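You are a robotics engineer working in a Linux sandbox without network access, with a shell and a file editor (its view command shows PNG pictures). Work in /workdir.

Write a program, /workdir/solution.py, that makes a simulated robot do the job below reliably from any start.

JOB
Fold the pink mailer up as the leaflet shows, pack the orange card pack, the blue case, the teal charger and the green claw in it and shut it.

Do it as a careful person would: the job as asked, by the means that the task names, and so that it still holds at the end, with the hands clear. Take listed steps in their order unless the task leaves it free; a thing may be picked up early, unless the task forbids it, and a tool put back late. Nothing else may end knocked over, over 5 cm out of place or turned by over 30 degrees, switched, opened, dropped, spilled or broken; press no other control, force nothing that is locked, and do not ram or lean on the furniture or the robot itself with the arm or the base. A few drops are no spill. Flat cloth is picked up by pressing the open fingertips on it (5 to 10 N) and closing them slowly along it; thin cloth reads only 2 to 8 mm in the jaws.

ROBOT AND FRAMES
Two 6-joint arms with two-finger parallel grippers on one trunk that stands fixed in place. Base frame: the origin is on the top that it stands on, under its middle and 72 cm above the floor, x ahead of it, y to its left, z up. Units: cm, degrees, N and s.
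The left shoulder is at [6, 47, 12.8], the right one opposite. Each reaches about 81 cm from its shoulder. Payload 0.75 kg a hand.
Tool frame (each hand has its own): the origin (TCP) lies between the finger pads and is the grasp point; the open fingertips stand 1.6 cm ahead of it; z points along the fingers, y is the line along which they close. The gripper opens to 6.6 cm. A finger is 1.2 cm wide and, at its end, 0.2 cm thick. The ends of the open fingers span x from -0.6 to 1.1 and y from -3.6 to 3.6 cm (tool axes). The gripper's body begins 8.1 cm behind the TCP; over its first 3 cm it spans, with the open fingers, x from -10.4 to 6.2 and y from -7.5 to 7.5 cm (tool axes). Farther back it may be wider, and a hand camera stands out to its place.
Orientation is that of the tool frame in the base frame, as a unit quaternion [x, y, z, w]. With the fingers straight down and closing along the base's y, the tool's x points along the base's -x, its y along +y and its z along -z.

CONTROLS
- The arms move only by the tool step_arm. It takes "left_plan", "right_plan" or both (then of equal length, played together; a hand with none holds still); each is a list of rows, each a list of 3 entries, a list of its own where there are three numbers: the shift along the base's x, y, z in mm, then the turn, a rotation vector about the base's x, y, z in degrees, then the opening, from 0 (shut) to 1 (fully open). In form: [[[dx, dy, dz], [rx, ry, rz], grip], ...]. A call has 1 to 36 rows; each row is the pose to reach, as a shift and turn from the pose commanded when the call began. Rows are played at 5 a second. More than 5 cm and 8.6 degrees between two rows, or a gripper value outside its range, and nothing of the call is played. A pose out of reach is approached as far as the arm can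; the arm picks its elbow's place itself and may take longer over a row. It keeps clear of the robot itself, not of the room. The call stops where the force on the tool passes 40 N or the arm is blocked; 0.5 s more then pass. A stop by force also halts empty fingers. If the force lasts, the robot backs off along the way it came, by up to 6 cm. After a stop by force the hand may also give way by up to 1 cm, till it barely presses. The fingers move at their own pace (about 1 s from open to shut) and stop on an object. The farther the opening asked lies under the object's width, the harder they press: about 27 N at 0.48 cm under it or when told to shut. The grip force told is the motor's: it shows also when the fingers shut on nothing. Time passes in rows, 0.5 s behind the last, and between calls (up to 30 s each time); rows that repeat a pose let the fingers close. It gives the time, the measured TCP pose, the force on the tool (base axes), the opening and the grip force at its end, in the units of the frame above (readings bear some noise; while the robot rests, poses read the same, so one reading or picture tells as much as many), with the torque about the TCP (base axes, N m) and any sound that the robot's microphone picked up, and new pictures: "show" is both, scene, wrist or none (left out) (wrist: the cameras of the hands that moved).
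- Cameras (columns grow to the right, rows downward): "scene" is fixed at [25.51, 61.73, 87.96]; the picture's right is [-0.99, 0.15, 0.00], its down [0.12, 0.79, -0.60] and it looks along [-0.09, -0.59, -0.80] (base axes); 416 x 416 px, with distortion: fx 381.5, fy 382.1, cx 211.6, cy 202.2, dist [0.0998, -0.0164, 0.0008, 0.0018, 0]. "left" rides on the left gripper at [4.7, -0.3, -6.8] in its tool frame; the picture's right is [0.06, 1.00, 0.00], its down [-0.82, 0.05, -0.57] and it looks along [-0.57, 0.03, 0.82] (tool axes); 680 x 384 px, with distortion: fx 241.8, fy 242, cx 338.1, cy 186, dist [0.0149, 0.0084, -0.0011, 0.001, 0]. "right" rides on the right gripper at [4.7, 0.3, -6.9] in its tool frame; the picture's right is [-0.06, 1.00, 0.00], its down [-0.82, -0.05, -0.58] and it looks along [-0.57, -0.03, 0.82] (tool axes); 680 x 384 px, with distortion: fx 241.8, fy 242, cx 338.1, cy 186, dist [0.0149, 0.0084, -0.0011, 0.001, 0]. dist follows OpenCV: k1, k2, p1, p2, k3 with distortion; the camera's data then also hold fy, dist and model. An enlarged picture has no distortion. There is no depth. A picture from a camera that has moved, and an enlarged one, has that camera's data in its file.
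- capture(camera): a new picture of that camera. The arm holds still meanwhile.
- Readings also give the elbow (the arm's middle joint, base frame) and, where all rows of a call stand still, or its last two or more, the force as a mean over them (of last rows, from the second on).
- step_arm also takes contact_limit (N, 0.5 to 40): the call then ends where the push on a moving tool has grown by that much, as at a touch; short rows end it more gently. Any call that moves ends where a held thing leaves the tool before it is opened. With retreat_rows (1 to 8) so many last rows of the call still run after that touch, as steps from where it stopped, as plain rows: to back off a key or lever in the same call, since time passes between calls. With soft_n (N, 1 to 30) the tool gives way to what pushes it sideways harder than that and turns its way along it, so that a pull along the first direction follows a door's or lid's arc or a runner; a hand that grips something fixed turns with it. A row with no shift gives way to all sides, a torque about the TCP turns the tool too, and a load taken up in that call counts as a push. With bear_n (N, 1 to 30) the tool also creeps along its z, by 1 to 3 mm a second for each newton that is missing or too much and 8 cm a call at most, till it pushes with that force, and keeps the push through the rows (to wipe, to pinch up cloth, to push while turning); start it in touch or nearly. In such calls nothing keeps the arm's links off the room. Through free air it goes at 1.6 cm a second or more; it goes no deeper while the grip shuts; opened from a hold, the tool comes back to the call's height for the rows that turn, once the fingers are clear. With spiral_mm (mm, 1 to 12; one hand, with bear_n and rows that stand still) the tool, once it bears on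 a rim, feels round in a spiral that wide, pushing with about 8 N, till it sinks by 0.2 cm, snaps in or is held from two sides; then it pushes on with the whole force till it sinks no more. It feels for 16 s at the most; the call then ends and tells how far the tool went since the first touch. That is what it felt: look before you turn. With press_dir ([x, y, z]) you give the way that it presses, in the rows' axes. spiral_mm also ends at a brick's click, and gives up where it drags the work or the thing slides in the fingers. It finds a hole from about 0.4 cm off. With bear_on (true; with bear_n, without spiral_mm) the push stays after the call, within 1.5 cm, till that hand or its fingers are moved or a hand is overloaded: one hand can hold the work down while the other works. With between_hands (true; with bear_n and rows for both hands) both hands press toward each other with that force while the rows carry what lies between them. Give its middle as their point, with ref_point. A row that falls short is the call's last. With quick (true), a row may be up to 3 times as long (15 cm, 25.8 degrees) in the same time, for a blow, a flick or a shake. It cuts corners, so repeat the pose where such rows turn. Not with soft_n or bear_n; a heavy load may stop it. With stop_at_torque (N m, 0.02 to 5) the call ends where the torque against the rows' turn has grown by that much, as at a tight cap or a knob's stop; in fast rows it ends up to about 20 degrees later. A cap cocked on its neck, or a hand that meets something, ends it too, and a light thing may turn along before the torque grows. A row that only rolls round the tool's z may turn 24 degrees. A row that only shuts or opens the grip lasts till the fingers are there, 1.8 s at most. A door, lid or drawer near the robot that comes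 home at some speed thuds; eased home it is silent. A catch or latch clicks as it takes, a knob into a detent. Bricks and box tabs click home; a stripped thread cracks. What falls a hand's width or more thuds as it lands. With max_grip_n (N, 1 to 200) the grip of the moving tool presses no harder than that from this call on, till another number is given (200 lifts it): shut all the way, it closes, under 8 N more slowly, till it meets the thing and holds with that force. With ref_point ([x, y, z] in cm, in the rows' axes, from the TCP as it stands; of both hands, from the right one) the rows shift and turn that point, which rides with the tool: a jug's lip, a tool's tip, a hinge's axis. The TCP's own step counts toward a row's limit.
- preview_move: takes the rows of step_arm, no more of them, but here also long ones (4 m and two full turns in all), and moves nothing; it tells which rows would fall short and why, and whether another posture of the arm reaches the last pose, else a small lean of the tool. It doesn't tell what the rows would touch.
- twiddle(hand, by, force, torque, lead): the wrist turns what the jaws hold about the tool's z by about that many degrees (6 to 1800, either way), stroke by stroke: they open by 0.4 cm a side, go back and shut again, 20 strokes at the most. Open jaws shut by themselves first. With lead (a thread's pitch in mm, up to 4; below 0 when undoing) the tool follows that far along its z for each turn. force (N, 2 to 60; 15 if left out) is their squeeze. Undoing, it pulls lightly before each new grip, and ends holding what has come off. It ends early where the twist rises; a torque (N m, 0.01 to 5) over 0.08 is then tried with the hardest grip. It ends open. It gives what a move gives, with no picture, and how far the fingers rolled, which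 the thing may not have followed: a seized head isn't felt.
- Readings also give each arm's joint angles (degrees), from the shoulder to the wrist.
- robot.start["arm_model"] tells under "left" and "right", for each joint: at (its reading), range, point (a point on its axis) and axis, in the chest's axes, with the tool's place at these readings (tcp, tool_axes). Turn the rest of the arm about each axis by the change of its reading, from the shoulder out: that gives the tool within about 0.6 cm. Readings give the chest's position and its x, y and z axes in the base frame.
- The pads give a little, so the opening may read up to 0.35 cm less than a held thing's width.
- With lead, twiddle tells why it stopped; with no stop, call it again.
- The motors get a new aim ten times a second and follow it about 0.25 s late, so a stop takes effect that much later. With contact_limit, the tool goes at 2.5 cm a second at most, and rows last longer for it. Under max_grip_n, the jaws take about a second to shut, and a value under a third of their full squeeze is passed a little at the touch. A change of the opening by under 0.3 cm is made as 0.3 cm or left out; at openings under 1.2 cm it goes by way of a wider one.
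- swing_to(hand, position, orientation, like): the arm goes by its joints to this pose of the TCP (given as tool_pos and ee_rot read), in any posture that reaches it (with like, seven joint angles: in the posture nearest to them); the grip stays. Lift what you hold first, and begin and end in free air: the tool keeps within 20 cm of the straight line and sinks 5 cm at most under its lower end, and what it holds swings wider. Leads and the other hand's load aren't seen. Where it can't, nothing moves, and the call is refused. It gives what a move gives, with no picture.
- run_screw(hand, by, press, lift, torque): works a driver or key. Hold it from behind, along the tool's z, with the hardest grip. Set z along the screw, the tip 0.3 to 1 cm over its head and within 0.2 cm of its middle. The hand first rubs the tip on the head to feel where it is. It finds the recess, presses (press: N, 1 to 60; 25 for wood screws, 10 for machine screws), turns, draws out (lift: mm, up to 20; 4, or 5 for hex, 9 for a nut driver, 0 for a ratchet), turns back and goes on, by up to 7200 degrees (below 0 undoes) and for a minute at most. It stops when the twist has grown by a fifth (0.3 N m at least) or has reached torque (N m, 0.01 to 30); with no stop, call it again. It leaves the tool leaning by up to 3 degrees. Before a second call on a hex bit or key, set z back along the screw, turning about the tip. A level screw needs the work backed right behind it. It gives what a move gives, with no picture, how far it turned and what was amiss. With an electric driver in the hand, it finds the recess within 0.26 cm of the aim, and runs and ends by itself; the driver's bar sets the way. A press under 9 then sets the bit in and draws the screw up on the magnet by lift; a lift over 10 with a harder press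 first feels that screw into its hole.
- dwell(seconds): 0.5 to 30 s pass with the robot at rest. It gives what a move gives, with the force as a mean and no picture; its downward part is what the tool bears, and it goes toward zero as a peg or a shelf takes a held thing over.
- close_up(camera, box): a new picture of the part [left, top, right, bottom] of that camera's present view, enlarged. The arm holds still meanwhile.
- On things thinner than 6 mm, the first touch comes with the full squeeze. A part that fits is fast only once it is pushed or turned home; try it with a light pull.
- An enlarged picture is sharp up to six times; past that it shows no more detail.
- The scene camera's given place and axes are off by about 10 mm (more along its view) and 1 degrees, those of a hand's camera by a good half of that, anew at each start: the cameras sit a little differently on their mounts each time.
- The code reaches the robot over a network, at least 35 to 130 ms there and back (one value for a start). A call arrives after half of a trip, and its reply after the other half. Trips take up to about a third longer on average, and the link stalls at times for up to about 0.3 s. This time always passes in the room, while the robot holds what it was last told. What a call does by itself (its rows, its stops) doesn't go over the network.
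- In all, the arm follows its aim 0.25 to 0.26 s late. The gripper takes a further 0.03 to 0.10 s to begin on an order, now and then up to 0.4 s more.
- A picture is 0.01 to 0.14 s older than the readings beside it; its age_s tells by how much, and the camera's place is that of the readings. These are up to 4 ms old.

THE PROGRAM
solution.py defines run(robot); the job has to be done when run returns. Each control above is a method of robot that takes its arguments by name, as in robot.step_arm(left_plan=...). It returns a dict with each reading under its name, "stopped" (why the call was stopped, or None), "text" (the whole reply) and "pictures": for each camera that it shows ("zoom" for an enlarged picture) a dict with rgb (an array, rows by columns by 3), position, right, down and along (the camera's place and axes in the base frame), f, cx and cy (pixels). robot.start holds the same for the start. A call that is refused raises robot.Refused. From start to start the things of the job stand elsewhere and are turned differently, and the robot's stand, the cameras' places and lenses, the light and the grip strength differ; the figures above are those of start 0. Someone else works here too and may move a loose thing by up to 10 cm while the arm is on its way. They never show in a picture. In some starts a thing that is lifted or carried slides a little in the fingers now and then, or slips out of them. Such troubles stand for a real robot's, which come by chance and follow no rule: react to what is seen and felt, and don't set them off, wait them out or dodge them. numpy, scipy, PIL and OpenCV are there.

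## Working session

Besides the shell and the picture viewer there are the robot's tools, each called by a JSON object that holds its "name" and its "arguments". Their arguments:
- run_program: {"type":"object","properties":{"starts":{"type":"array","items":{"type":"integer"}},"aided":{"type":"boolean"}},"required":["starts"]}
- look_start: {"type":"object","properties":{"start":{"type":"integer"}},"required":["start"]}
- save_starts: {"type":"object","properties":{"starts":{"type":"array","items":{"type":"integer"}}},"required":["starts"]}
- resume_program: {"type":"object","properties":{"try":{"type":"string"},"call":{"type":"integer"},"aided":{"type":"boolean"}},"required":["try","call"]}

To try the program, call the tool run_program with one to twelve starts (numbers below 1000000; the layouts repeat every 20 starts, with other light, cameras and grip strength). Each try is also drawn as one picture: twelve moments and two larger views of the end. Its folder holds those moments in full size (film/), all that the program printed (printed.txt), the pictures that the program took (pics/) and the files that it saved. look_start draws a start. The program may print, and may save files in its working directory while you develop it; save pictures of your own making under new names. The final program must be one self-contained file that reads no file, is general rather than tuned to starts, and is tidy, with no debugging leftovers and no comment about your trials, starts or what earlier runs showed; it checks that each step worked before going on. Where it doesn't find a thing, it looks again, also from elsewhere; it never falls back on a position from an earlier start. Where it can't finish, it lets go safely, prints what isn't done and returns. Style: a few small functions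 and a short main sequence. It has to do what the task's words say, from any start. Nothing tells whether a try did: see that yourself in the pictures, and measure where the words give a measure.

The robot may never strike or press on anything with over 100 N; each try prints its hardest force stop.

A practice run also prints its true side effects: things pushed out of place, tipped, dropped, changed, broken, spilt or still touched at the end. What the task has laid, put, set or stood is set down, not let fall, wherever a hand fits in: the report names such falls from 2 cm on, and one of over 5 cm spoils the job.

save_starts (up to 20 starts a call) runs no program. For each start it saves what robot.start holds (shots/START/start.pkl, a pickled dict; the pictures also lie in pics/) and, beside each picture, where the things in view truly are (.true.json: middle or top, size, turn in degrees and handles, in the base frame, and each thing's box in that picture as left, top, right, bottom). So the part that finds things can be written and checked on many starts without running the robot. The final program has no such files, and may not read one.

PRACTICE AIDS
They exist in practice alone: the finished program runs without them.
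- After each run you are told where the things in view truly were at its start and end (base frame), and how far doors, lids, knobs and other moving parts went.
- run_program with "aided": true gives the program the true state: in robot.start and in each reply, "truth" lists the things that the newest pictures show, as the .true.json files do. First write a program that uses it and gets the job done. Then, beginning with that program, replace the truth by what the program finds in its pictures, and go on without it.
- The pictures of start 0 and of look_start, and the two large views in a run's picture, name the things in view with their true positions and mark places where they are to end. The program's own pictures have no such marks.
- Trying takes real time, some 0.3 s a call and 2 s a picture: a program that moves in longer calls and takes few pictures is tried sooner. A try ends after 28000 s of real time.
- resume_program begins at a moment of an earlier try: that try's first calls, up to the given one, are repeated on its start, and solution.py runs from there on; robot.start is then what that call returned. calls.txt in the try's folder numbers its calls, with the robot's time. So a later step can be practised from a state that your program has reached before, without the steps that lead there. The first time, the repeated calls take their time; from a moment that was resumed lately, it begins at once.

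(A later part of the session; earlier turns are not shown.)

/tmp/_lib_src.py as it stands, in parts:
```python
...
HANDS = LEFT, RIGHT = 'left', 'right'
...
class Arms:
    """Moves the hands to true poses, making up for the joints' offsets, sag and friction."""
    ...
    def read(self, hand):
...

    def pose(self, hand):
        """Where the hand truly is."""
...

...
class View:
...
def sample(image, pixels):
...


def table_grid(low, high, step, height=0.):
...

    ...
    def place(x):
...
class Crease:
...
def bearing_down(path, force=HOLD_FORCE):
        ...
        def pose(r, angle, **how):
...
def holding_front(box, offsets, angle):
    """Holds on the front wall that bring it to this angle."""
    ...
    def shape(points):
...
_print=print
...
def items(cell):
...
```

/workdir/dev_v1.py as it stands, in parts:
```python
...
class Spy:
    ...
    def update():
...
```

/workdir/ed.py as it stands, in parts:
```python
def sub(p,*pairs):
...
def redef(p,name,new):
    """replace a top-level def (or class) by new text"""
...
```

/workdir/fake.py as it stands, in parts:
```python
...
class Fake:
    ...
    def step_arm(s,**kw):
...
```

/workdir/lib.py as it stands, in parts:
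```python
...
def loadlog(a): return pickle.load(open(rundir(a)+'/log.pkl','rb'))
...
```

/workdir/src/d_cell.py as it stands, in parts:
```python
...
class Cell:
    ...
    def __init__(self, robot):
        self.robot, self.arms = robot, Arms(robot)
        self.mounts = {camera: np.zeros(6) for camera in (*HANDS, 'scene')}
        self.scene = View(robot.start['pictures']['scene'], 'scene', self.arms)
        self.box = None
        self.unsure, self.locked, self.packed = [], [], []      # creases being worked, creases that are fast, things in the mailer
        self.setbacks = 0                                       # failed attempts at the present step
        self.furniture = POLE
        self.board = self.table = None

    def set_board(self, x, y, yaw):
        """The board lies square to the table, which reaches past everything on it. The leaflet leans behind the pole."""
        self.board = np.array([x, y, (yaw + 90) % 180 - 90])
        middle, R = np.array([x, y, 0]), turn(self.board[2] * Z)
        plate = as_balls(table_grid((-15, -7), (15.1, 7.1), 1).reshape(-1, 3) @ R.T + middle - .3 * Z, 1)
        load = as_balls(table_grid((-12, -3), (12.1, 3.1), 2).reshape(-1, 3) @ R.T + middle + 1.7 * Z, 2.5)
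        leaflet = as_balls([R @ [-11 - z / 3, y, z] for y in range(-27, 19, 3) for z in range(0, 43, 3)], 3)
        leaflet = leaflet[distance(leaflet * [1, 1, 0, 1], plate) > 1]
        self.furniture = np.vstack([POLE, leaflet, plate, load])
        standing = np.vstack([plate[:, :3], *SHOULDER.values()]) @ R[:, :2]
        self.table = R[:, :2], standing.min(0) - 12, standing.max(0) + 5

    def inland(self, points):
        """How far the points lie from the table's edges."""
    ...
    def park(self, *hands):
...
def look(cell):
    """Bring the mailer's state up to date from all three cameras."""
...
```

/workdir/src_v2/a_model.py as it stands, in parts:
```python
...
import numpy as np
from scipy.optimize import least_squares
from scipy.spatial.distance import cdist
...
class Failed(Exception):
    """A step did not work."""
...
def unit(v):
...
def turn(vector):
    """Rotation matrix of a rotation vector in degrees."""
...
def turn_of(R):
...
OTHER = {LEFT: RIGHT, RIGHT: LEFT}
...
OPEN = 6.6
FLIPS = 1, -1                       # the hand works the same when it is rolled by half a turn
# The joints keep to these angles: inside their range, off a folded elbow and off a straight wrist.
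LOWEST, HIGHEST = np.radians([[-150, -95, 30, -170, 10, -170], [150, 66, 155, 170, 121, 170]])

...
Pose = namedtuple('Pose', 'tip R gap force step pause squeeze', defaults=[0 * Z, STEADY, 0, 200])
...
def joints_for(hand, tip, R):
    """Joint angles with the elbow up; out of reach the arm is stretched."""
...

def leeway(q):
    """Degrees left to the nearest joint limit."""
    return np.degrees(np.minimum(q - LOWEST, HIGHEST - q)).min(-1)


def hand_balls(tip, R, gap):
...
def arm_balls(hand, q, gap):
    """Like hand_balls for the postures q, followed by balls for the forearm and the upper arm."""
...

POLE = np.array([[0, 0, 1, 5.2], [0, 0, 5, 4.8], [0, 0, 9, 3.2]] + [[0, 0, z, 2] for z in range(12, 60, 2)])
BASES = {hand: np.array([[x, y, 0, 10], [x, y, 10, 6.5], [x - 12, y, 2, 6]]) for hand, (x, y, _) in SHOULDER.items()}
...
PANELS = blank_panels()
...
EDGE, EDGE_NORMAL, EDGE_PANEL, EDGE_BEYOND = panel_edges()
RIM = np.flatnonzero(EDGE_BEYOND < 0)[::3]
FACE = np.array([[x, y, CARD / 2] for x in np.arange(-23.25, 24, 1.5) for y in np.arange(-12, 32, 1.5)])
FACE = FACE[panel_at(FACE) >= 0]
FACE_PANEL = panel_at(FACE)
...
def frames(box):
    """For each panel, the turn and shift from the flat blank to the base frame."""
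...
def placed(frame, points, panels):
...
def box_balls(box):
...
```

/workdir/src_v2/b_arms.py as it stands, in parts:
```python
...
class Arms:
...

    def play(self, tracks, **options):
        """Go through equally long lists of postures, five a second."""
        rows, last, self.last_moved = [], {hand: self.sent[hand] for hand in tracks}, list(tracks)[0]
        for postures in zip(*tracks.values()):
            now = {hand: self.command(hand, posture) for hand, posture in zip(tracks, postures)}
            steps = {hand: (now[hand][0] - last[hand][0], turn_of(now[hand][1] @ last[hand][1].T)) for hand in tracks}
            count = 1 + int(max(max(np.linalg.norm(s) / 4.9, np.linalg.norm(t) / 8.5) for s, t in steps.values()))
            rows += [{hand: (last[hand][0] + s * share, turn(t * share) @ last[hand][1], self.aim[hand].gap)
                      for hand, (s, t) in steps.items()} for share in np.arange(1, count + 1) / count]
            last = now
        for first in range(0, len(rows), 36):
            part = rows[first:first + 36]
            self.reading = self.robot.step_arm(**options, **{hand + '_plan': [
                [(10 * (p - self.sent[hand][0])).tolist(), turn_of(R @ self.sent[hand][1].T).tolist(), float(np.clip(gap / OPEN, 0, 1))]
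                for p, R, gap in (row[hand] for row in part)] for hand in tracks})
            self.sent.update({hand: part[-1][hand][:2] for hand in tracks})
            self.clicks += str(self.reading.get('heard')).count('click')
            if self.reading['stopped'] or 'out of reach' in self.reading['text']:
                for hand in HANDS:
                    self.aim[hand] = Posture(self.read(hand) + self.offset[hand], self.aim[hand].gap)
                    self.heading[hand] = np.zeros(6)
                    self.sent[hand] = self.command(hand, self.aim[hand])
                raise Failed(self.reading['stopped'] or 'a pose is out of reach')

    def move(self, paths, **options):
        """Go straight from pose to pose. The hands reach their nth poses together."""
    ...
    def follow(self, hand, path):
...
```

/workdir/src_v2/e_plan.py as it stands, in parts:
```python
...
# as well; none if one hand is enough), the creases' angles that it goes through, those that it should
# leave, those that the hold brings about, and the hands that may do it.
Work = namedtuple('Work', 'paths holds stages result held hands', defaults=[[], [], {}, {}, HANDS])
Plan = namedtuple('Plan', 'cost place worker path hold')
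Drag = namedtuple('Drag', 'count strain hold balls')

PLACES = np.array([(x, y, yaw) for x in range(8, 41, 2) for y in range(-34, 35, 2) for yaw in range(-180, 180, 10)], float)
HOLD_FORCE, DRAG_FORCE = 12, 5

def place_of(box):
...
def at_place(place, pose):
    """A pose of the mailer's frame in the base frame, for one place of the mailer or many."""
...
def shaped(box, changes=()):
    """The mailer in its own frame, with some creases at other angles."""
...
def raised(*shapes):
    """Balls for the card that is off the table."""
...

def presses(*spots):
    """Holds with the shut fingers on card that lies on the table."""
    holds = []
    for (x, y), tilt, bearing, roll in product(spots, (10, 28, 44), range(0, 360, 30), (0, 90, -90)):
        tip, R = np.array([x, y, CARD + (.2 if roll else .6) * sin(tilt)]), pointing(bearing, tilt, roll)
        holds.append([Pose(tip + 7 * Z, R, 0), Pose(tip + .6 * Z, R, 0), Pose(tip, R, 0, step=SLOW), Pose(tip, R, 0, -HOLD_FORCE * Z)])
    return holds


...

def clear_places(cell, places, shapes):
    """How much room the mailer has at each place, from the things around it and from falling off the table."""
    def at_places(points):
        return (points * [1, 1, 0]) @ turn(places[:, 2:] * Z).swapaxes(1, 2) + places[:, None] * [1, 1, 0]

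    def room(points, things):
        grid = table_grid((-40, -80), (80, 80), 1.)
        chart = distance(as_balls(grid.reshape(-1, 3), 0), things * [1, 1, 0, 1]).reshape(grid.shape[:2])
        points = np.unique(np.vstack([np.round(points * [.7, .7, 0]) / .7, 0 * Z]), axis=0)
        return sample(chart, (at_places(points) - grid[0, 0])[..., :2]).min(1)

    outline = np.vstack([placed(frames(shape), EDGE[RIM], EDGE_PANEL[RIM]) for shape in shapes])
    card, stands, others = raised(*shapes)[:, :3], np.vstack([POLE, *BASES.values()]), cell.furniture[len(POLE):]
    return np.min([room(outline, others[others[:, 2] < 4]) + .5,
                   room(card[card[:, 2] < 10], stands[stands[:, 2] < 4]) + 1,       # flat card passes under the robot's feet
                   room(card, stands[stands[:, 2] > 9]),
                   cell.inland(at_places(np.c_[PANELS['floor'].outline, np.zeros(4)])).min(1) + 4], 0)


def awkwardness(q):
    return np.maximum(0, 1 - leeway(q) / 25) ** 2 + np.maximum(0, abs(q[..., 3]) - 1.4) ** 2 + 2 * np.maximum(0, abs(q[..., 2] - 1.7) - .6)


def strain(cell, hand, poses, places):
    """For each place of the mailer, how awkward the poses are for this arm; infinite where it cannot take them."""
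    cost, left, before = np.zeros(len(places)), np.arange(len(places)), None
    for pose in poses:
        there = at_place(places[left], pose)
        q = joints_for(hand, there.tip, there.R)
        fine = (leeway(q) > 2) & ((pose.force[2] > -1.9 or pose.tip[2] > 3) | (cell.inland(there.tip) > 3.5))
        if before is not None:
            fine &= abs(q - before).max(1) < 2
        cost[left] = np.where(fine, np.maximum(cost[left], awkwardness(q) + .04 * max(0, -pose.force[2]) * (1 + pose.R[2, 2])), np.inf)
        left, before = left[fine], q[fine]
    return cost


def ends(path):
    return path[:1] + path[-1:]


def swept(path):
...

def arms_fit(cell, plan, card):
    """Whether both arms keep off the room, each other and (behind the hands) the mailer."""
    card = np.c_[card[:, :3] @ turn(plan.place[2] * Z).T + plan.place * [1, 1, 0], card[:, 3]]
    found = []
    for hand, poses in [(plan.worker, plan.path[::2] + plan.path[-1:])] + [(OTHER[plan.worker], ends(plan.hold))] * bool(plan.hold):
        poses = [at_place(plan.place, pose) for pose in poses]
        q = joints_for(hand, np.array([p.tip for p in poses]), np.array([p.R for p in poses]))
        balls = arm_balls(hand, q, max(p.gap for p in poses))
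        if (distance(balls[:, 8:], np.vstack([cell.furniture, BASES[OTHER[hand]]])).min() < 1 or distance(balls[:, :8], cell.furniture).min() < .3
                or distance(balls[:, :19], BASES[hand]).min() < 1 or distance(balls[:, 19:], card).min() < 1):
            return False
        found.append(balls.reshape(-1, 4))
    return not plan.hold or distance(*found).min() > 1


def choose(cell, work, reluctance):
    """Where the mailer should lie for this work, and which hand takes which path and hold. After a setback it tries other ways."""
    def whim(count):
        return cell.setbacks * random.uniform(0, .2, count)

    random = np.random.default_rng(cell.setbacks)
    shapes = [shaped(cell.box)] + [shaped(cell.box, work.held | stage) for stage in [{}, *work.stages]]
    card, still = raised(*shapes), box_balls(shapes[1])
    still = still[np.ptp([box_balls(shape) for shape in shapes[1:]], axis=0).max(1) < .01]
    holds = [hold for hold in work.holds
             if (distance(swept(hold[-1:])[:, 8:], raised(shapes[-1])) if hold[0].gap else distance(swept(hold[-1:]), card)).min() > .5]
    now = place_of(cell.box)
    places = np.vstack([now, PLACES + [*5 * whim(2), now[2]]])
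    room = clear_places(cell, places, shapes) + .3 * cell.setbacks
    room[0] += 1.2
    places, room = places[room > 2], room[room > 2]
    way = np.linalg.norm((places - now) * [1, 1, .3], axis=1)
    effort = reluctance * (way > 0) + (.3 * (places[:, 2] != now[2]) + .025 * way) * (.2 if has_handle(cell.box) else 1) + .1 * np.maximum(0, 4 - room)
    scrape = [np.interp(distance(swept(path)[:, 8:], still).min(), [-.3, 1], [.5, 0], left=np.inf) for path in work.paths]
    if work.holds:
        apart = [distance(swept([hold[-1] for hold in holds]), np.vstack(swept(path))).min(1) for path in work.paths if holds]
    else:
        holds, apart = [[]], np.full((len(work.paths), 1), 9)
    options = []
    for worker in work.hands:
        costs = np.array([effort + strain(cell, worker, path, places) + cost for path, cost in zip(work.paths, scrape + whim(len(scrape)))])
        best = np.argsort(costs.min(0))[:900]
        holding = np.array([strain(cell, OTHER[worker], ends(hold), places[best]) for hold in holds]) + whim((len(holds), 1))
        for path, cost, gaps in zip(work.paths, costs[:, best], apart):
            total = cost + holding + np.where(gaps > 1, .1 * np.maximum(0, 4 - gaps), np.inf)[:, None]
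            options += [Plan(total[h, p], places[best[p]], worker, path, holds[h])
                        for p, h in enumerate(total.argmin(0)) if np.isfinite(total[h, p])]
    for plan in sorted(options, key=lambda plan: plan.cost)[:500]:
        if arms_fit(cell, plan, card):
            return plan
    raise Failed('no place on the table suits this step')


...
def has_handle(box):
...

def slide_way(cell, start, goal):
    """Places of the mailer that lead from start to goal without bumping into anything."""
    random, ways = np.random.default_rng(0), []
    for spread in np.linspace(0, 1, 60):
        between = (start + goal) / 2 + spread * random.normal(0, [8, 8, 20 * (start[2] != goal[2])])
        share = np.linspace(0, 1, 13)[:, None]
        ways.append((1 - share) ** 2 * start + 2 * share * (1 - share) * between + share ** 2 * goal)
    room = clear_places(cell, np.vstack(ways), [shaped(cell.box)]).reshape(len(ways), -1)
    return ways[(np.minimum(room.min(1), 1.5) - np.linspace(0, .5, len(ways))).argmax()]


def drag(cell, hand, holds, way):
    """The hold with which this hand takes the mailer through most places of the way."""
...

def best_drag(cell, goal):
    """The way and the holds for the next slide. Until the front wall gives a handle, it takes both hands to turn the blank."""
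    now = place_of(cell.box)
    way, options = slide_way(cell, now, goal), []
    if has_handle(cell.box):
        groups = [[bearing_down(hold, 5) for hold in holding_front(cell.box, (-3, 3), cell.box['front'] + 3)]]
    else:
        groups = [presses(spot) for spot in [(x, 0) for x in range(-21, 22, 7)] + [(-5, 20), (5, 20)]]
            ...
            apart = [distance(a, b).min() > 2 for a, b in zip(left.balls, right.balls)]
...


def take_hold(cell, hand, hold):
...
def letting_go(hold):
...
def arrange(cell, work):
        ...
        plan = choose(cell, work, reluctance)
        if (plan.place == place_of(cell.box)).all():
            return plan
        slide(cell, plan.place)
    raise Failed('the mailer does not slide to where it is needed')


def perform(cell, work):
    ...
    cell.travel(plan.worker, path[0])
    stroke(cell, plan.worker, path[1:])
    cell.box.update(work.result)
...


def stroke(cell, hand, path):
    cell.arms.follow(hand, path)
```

```bash
cd /workdir; cat > t13.py <<'E'
exec(open('lib.py').read())
rows=[]
for r in (21,22,24,25,27,28,32,38,39):
    for e in loadlog(f'41.{r}'):
        if 'clock' in e and 'aim' in e:
            for h in HANDS:
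                F=np.array(e[h+'_wrist_force']);A=Arms.__new__(Arms);A.reading=e;A.offset=e['offset']
                if np.linalg.norm(F)>27 or (r==39 and 130<=e['n']<=133 and h==RIGHT): rows.append((r,e['n'],h[0],e['tag'],F.round(),np.degrees(A.read(h)).round().astype(int),np.round(e['aim'][h][2]),A.pose(h).tip.round()))
last=None
for x in rows:
    if not(last and last[0]==x[0] and last[2]==x[2] and x[1]-last[1]<4) or x[1] in(131,132,133): _print(*x)
    last=x
E
python3 t13.py | cut -c1-150 | head -50
```

```text
22 476 l laso l [  1. -20.  20.] [-72  33  77   1  70 -45] [ 0.  0. -6.] [22. -1.  3.]
22 509 l laso l [-2. -2. 28.] [-75  33  75   1  71 -46] [ 0.  0. -6.] [19. -2.  4.]
22 541 l laso l [  0. -18.  25.] [-66  34  77 -16  86 -40] [ 0.  0. -6.] [19.  4.  3.]
22 602 l slide [  6. -22.  15.] [-77  46  54 -10  63  39] [ 0.  0. -5.] [ 17. -14.   4.]
25 68 r slide [ 4. 17. 23.] [  59    4  130    9   55 -136] [ -0.  -5. -12.] [ 18. -22.   0.]
25 208 l slide [ -5.  25. -10.] [-78  41  30  -3  92   0] [0. 0. 0.] [ 18. -10.  20.]
25 214 l  [  6. -27.   9.] [-79  39  34  -3  90   1] [0. 0. 0.] [ 16. -11.  21.]
25 233 l  [  5. -29.  10.] [-79  38  34  -3  90   0] [0. 0. 0.] [ 16. -11.  21.]
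25 240 l slide [  6. -29.  10.] [-79  38  34  -3  89   0] [0. 0. 0.] [ 16. -11.  21.]
27 95 l  [-7. 26. -7.] [-74  50  29  -1 101  -2] [0. 0. 0.] [21. -6. 12.]
27 402 l laso l [  4. -14.  23.] [-77  34  77   0  69 -52] [ 0.  0. -6.] [18. -1.  3.]
32 433 r  [-16. -22.  -6.] [55 51 31 -1 99  1] [0. 0. 0.] [39. -1. 10.]
38 100 l  [-6. 25. -7.] [-76  51  30   2  99   1] [0. 0. 0.] [21. -7. 10.]
39 65 l slide [  6. -23.  17.] [-76  47  60  -9  46  19] [  0.   0. -12.] [ 20. -15.   0.]
39 72 l  [-8. 28. -7.] [-78  51  31 -12 103  39] [0. 0. 0.] [14. -7. 10.]
39 99 l  [-9. 27. -6.] [-73  52  30 -12 103  39] [0. 0. 0.] [19. -7.  9.]
39 112 l  [-7. 27. -6.] [-78  52  29 -12 104  39] [0. 0. 0.] [14. -7. 10.]
39 130 r slide [-7.  0. -5.] [ -1 -22 108   2  89  -2] [0. 0. 0.] [ 32. -47.  24.]
39 131 r slide [2. 1. 5.] [ 65   0 123  17  83 -65] [0. 0. 0.] [ 11. -24.   7.]
39 132 r slide [ 1.  0. 23.] [ 65  10 128  18  69 -69] [  0.   0. -12.] [ 10. -25.   0.]
39 133 r slide [2. 0. 4.] [ 65   9 128  18  69 -69] [  5.  -1. -12.] [ 10. -25.   0.]
39 141 l  [-5. 27. -5.] [-79  52  29 -12 104  39] [0. 0. 0.] [13. -8.  9.]
39 152 l  [-8. 27. -6.] [-73  52  30 -12 103  39] [0. 0. 0.] [18. -7.  9.]
39 163 l  [-7. 27. -5.] [-77  52  33 -12 101  39] [0. 0. 0.] [14. -7.  8.]
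39 207 l  [ -4.  25. -11.] [-80  36  37   1  88  -2] [0. 0. 0.] [ 17. -10.  21.]
39 253 l  [  5. -23.  16.] [-79  43  67  13  43 -27] [  0.   0. -12.] [ 22. -13.   0.]
39 289 l  [  1. -23.  16.] [-86  44  67  -2  41  95] [  0.   0. -12.] [ 10. -16.   0.]
39 410 l  [ -3.  24. -14.] [-81  30  39   1 102  -2] [0. 0. 0.] [15. -3. 25.]
39 499 l  [-6. 26. -8.] [-76  49  27 -13 109  39] [0. 0. 0.] [15. -6. 14.]
39 505 r  [ 1.  3. 33.] [ 76   4 129   6  57 107] [  0.   0. -12.] [ 10. -21.   0.]
```

```bash
cd /workdir; python3 - <<'E'
from ed import *
a='src/a_model.py'
sub(a,("from scipy.optimize import","from scipy.ndimage import gaussian_filter1d, grey_erosion\nfrom scipy.optimize import"),
("# The joints keep to these angles: inside their range, off a folded elbow and off a straight wrist.","# The joints keep to these angles: inside their range, off a straight or folded elbow and off a straight wrist."),
("[[-150, -95, 30,","[[-150, -95, 37,"),
("POLE = np.array([[0, 0, 1, 5.2], [0, 0, 5, 4.8], [0, 0, 9, 3.2]] + [[0, 0, z, 2] for z in range(12, 60, 2)])",
 "POLE = np.array([[0, 0, 1, 5.2], [0, 0, 12, 2]])\nROUND_POLE = np.array([[0, 0, z, 6.8 if z < 20 else 5] for z in range(0, 60, 3)])      # the robot keeps its arms out of this"))
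redef(a,'leeway','''
def leeway(q):
    """Degrees left to the nearest joint limit, or till the wrist comes over the shoulder."""
    return np.minimum(np.degrees(np.minimum(q - LOWEST, HIGHEST - q)).min(-1), np.degrees(q[..., 1] + q[..., 2] / 2) - 5)
''')
redef(a,'distance','''
def in_parts(function, rows):
    """The function's results for many rows, worked out a few at a time."""
    return np.concatenate([function(part) for part in np.array_split(rows, 1 + len(rows) // 500)])


def distance(balls, others):
    """The least distance of each ball from any of the others."""
    return in_parts(lambda part: (cdist(part[:, :3], others[:, :3]) - others[:, 3]).min(1) - part[:, 3], balls.reshape(-1, 4)).reshape(balls.shape[:-1])
''')
b='src/b_arms.py'
sub(b,('''            self.reading = self.robot.step_arm(**options, **{hand + '_plan': [
                [(10 * (p - self.sent[hand][0])).tolist(), turn_of(R @ self.sent[hand][1].T).tolist(), float(np.clip(gap / OPEN, 0, 1))]
                for p, R, gap in (row[hand] for row in part)] for hand in tracks})
            self.sent.update({hand: part[-1][hand][:2] for hand in tracks})
            self.clicks += str(self.reading.get('heard')).count('click')
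            if self.reading['stopped'] or 'out of reach' in self.reading['text']:
''','''            if trouble := self.send(rows[first:first + 36], **options):
'''),("            part = rows[first:first + 36]\n",""),("raise Failed(self.reading['stopped'] or 'a pose is out of reach')","raise Failed(trouble)"),
('''    def play(self, tracks''','''    def send(self, rows, **options):
        """Send rows that give a position, axes and opening for each hand. Tells what went wrong, if anything."""
        try:
            self.reading = self.robot.step_arm(**options, **{hand + '_plan': [
                [(10 * (p - self.sent[hand][0])).tolist(), turn_of(R @ self.sent[hand][1].T).tolist(), float(np.clip(gap / OPEN, 0, 1))]
                for p, R, gap in (row[hand] for row in rows)] for hand in rows[0]})
        except self.robot.Refused as refusal:
            return f'refused: {refusal}'
        self.sent.update({hand: row[:2] for hand, row in rows[-1].items()})
        self.clicks += str(self.reading.get('heard')).count('click')
        return self.reading['stopped'] or 'out of reach' in self.reading['text'] and 'a pose is out of reach'

    def play(self, tracks'''))
d='src/d_cell.py'
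sub(d,("self.setbacks = 0                                       # failed attempts at the present step","self.setbacks = []                                      # where the mailer lay when attempts at the present step failed"),
("self.furniture = POLE","self.furniture = ROUND_POLE"),("np.vstack([POLE, leaflet","np.vstack([ROUND_POLE, leaflet"))
e='src/e_plan.py'
sub(e,("# leave, those that the hold brings about, and the hands that may do it.\nWork = namedtuple('Work', 'paths holds stages result held hands', defaults=[[], [], {}, {}, HANDS])\nPlan = namedtuple('Plan', 'cost place worker path hold')",
"# leave, those that the hold brings about, the hands that may do it, what speaks against each path, and how a path is gone through.\nWork = namedtuple('Work', 'paths holds stages result held hands drawbacks stroke', defaults=[[], [], {}, {}, HANDS, 0, Arms.follow])\nPlan = namedtuple('Plan', 'cost way worker path hold')"),
("PLACES = np.array([(x, y, yaw) for x in range(8, 41, 2) for y in range(-34, 35, 2) for yaw in range(-180, 180, 10)], float)\n",""),
("def presses(*spots):\n    \"\"\"Holds with the shut fingers on card that lies on the table.\"\"\"","def presses(*spots, brace=0 * Z):\n    \"\"\"Holds with the shut fingers on card that lies on the table, braced sideways with this force.\"\"\""),
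("Pose(tip, R, 0, -HOLD_FORCE * Z)])","Pose(tip, R, 0, -.7 * HOLD_FORCE * Z),\n                      Pose(tip, R, 0, brace - HOLD_FORCE * Z)])"))
redef(e,'clear_places','''
def clear_places(cell, places, shapes):
    """How much room the mailer has at each place, from the things around it and from falling off the table."""
    def least(chart, points):
        points = np.unique(np.vstack([np.round(points * [.7, .7, 0]) / .7, 0 * Z]), axis=0)
        return in_parts(lambda part: sample(chart, (points @ turn(part[:, 2:] * Z).swapaxes(1, 2) + part[:, None] - grid[0, 0])[..., :2]).min(1), places)

    def away(things):
        return distance(np.dstack([grid, grid[..., 2]]), things * [1, 1, 0, 1])

    grid = table_grid((-40, -80), (80, 80), 1.)
    outline = np.vstack([placed(frames(shape), EDGE[RIM], EDGE_PANEL[RIM]) for shape in shapes])
    weights = np.array([placed(frames(shape), FACE, FACE_PANEL).mean(0) for shape in shapes])
    card, stands, others = raised(*shapes)[:, :3], np.vstack([POLE, *BASES.values()]), cell.furniture[len(ROUND_POLE):]
    return np.min([least(away(others[others[:, 2] < 4]), outline) + .5,
                   least(away(stands[stands[:, 2] < 4]), card[card[:, 2] < 10]) + 1,        # flat card passes under the robot's feet
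                   least(away(stands[stands[:, 2] > 9]), card),
                   least(cell.inland(grid), np.c_[PANELS['floor'].outline, np.zeros(4)]) + 4,
                   least(cell.inland(grid), weights) - 3.5], 0)


class Ways:
    """The places of the mailer on a grid through its present one (which comes first), and the shortest free way to slide it to each."""
    STEP, SIZE, CORNER = np.array([2, 2, 10]), (22, 40, 36), np.array([0, -40, -180])
    MOVES = np.array(list(product((-1, 0, 1), repeat=3)))
    STRIDES = np.linalg.norm(MOVES * [2, 2, 3], axis=1) + 1e3 * ~MOVES.any(1)

    def __init__(self, cell):
        self.start = place_of(cell.box)
        self.places = (self.start - self.CORNER + np.argwhere(np.ones(self.SIZE)) * self.STEP) % (self.STEP * self.SIZE) + self.CORNER
        room = clear_places(cell, self.places, [shaped(cell.box)])
        free = room > np.minimum(1, room[0] - .6 + .1 * self.remoteness(self.start))
        toll = np.where(free & (self.places - self.CORNER >= [2, 2, 0]).all(1), np.maximum(0, 3 - room) ** 2, np.inf).reshape(self.SIZE)
        self.length = np.full(self.SIZE, np.inf)
        self.length[0, 0, 0] = 0
        for _ in range(50):
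            self.length = np.minimum(self.length, toll + grey_erosion(self.length, structure=-self.STRIDES.reshape(3, 3, 3), mode='wrap'))

    def remoteness(self, place):
        return np.linalg.norm(((self.places - place + 180) % 360 - 180) * [1, 1, .3], axis=1)

    def to(self, index):
        trail = [np.array(np.unravel_index(index, self.SIZE))]
        while (trail[0] % self.SIZE).any():
            near = trail[0] + self.MOVES
            trail.insert(0, near[(self.length[tuple((near % self.SIZE).T)] + self.STRIDES).argmin()])
        shares = np.linspace(0, len(trail) - 1, max(len(trail), 9 * (index > 0)))
        way = np.transpose([np.interp(shares, range(len(trail)), part) for part in (trail - trail[0]).T]) * self.STEP + self.start
        return gaussian_filter1d(np.pad(way, ((4, 4), (0, 0)), 'reflect', reflect_type='odd'), 1, axis=0)[4:-4]
''')
redef(e,'arms_fit','''
def arms_room(cell, place, worker, path, hold, card):
    """How far both arms keep off the room, each other and (behind the hands) the mailer."""
    card = np.c_[card[:, :3] @ turn(place[2] * Z).T + place * [1, 1, 0], card[:, 3]]
    arms = []
    for hand, poses in [(worker, path[::2] + path[-1:])] + [(OTHER[worker], ends(hold))] * bool(hold):
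        poses = [at_place(place, pose) for pose in poses]
        q = joints_for(hand, np.array([p.tip for p in poses]), np.array([p.R for p in poses]))
        balls = arm_balls(hand, q, max(p.gap for p in poses))
        yield distance(balls[:, :19], BASES[hand]).min()
        yield distance(balls[:, 8:], np.vstack([cell.furniture, BASES[OTHER[hand]]])).min()
        yield distance(balls[:, :8], cell.furniture).min() + .7
        yield distance(balls[:, 19:], card).min()
        arms.append(balls.reshape(-1, 4))
    if hold:
        yield distance(*arms).min()
''')
redef(e,'choose','''
def choose(cell, work, reluctance):
    """Where the mailer should lie for this work, and which hand takes which path and hold. After a setback it tries other ways."""
    def whim(count):
        return len(cell.setbacks) * random.uniform(0, .15, count)

    random = np.random.default_rng(len(cell.setbacks))
    shapes = [shaped(cell.box)] + [shaped(cell.box, work.held | stage) for stage in [{}, *work.stages]]
    card, still = raised(*shapes), box_balls(shapes[1])
    still = still[np.ptp([box_balls(shape) for shape in shapes[1:]], axis=0).max(1) < .01]
    holds = [hold for hold in work.holds
             if (distance(swept(hold[-1:])[:, 8:], raised(shapes[-1])) if hold[0].gap else distance(swept(hold[-1:]), card)).min() > .5]
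    ways = Ways(cell)
    length, room = ways.length.ravel(), clear_places(cell, ways.places, shapes) + .3 * len(cell.setbacks)
    room[0] += 1.2
    effort = (reluctance * (length > 0) + (.3 * (ways.places[:, 2] != ways.places[0, 2]) + .025 * length) * (.2 if has_handle(cell.box) else 1)
              + .1 * np.maximum(0, 4 - room) + sum(.3 * np.maximum(0, 1 - ways.remoteness(place) / 12) for place in cell.setbacks))
    usable = np.flatnonzero((room > 2) & (effort < np.inf) & ((ways.places[:, 0] > 7) | (length == 0)))
    scrape = [np.interp(distance(swept(path)[:, 8:], still).min(), [-.3, 1], [.5, 0], left=np.inf) for path in work.paths]
    if work.holds:
        apart = [distance(swept([hold[-1] for hold in holds]), np.vstack(swept(path))).min(1) for path in work.paths if holds]
    else:
        holds, apart = [[]], np.full((len(work.paths), 1), 9)
    options = []
    for worker in work.hands:
        costs = np.array([effort[usable] + strain(cell, worker, path, ways.places[usable]) + cost
                          for path, cost in zip(work.paths, scrape + whim(len(scrape)) + work.drawbacks)])
        best = np.argsort(costs.min(0))[:900]
        holding = np.array([strain(cell, OTHER[worker], ends(hold), ways.places[usable[best]]) for hold in holds]) + whim((len(holds), 1))
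        for path, cost, gaps in zip(work.paths, costs[:, best], apart):
            total = cost + holding + np.where(gaps > 1, .1 * np.maximum(0, 4 - gaps), np.inf)[:, None]
            options += [(total[h, p], usable[best[p]], worker, path, holds[h]) for p, h in enumerate(total.argmin(0)) if total[h, p] < np.inf]
    for cost, index, *how in sorted(options, key=lambda option: option[0])[:800]:
        if all(gap > (1.3 if index else .7) for gap in arms_room(cell, ways.places[index], *how, card)):
            return Plan(cost, ways.to(index), *how)
    raise Failed('no place on the table suits this step')
''')
redef(e,'slide_way','')
redef(e,'best_drag','''
def best_drag(cell, way):
    """The part of the way for the next slide, and the holds. Until the front wall gives a handle, it takes both hands to turn the blank."""
    options = []
    if has_handle(cell.box):
        groups = [[bearing_down(hold, 5) for hold in holding_front(cell.box, (-3, 3), cell.box['front'] + 3)]]
    else:
        groups = [presses(spot) for spot in [(x, 0) for x in range(-21, 22, 7)] + [(-5, 20), (5, 20)]]
        for left, right in product(*([drag(cell, hand, holds, way) for holds in groups] for hand in HANDS)):
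            apart = [distance(a, b).min() > 2 for a, b in zip(left.balls, right.balls)]
            count, span = min(left.count, right.count, np.cumprod(apart).sum()), np.linalg.norm(left.hold[0].tip - right.hold[0].tip)
            if count > 2 and span > 13 and np.ptp(way[:, 2]) > 3:
                options.append((count - left.strain - right.strain - 30 / span, way[:count], {LEFT: left.hold, RIGHT: right.hold}))
        way = way * [1, 1, 0] + way[0] * Z
    options = options or [(one.count - one.strain - np.linalg.norm(one.hold[-1].tip) / 8, way[:one.count], {hand: one.hold})
                          for hand, holds in product(HANDS, groups) if (one := drag(cell, hand, holds, way)).count > 2]
    if not options:
        raise Failed('neither hand can slide the mailer')
    return max(options, key=lambda option: option[0])[1:]
''')
redef(e,'slide','''
def slide(cell, way):
    """Slide the mailer along a way, as far as one hold allows."""
    way, holds = best_drag(cell, way)
    cell.park(*HANDS)
    paths = {}
    for hand, hold in holds.items():
        take_hold(cell, hand, hold)
        poses = [at_place(place, hold[-1]) for place in way]
        paths[hand] = [b._replace(force=b.force + (not hold[0].gap) * DRAG_FORCE * unit(b.tip - a.tip)) for a, b in zip(poses, poses[1:])]
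    try:
        cell.arms.move(paths)
    finally:
        tip, R, *_ = cell.arms.pose(hand)
        cell.box.update(zip(('x', 'y', 'yaw'), way[np.argmin([np.linalg.norm(p.tip - tip) + 9 * np.linalg.norm(p.R - R) for p in poses])]))
    cell.arms.move({hand: [at_place(way[-1], pose) for pose in letting_go(hold)] for hand, hold in holds.items()})
    look(cell)
''')
sub(e,("        if (plan.place == place_of(cell.box)).all():\n            return plan\n        slide(cell, plan.place)","        if len(plan.way) == 1:\n            return plan\n        slide(cell, plan.way)"),
("    stroke(cell, plan.worker, path[1:])","    work.stroke(cell.arms, plan.worker, path[1:])"),
("\n\ndef stroke(cell, hand, path):\n    cell.arms.follow(hand, path)\n",""))
E
tail -5 src/e_plan.py | cat -A | cut -c1-60
```

```text
    cell.travel(plan.worker, path[0])$
    work.stroke(cell.arms, plan.worker, path[1:])$
    cell.box.update(work.result)$
    cell.arms.follow(holder, release)$
    look(cell)$
```

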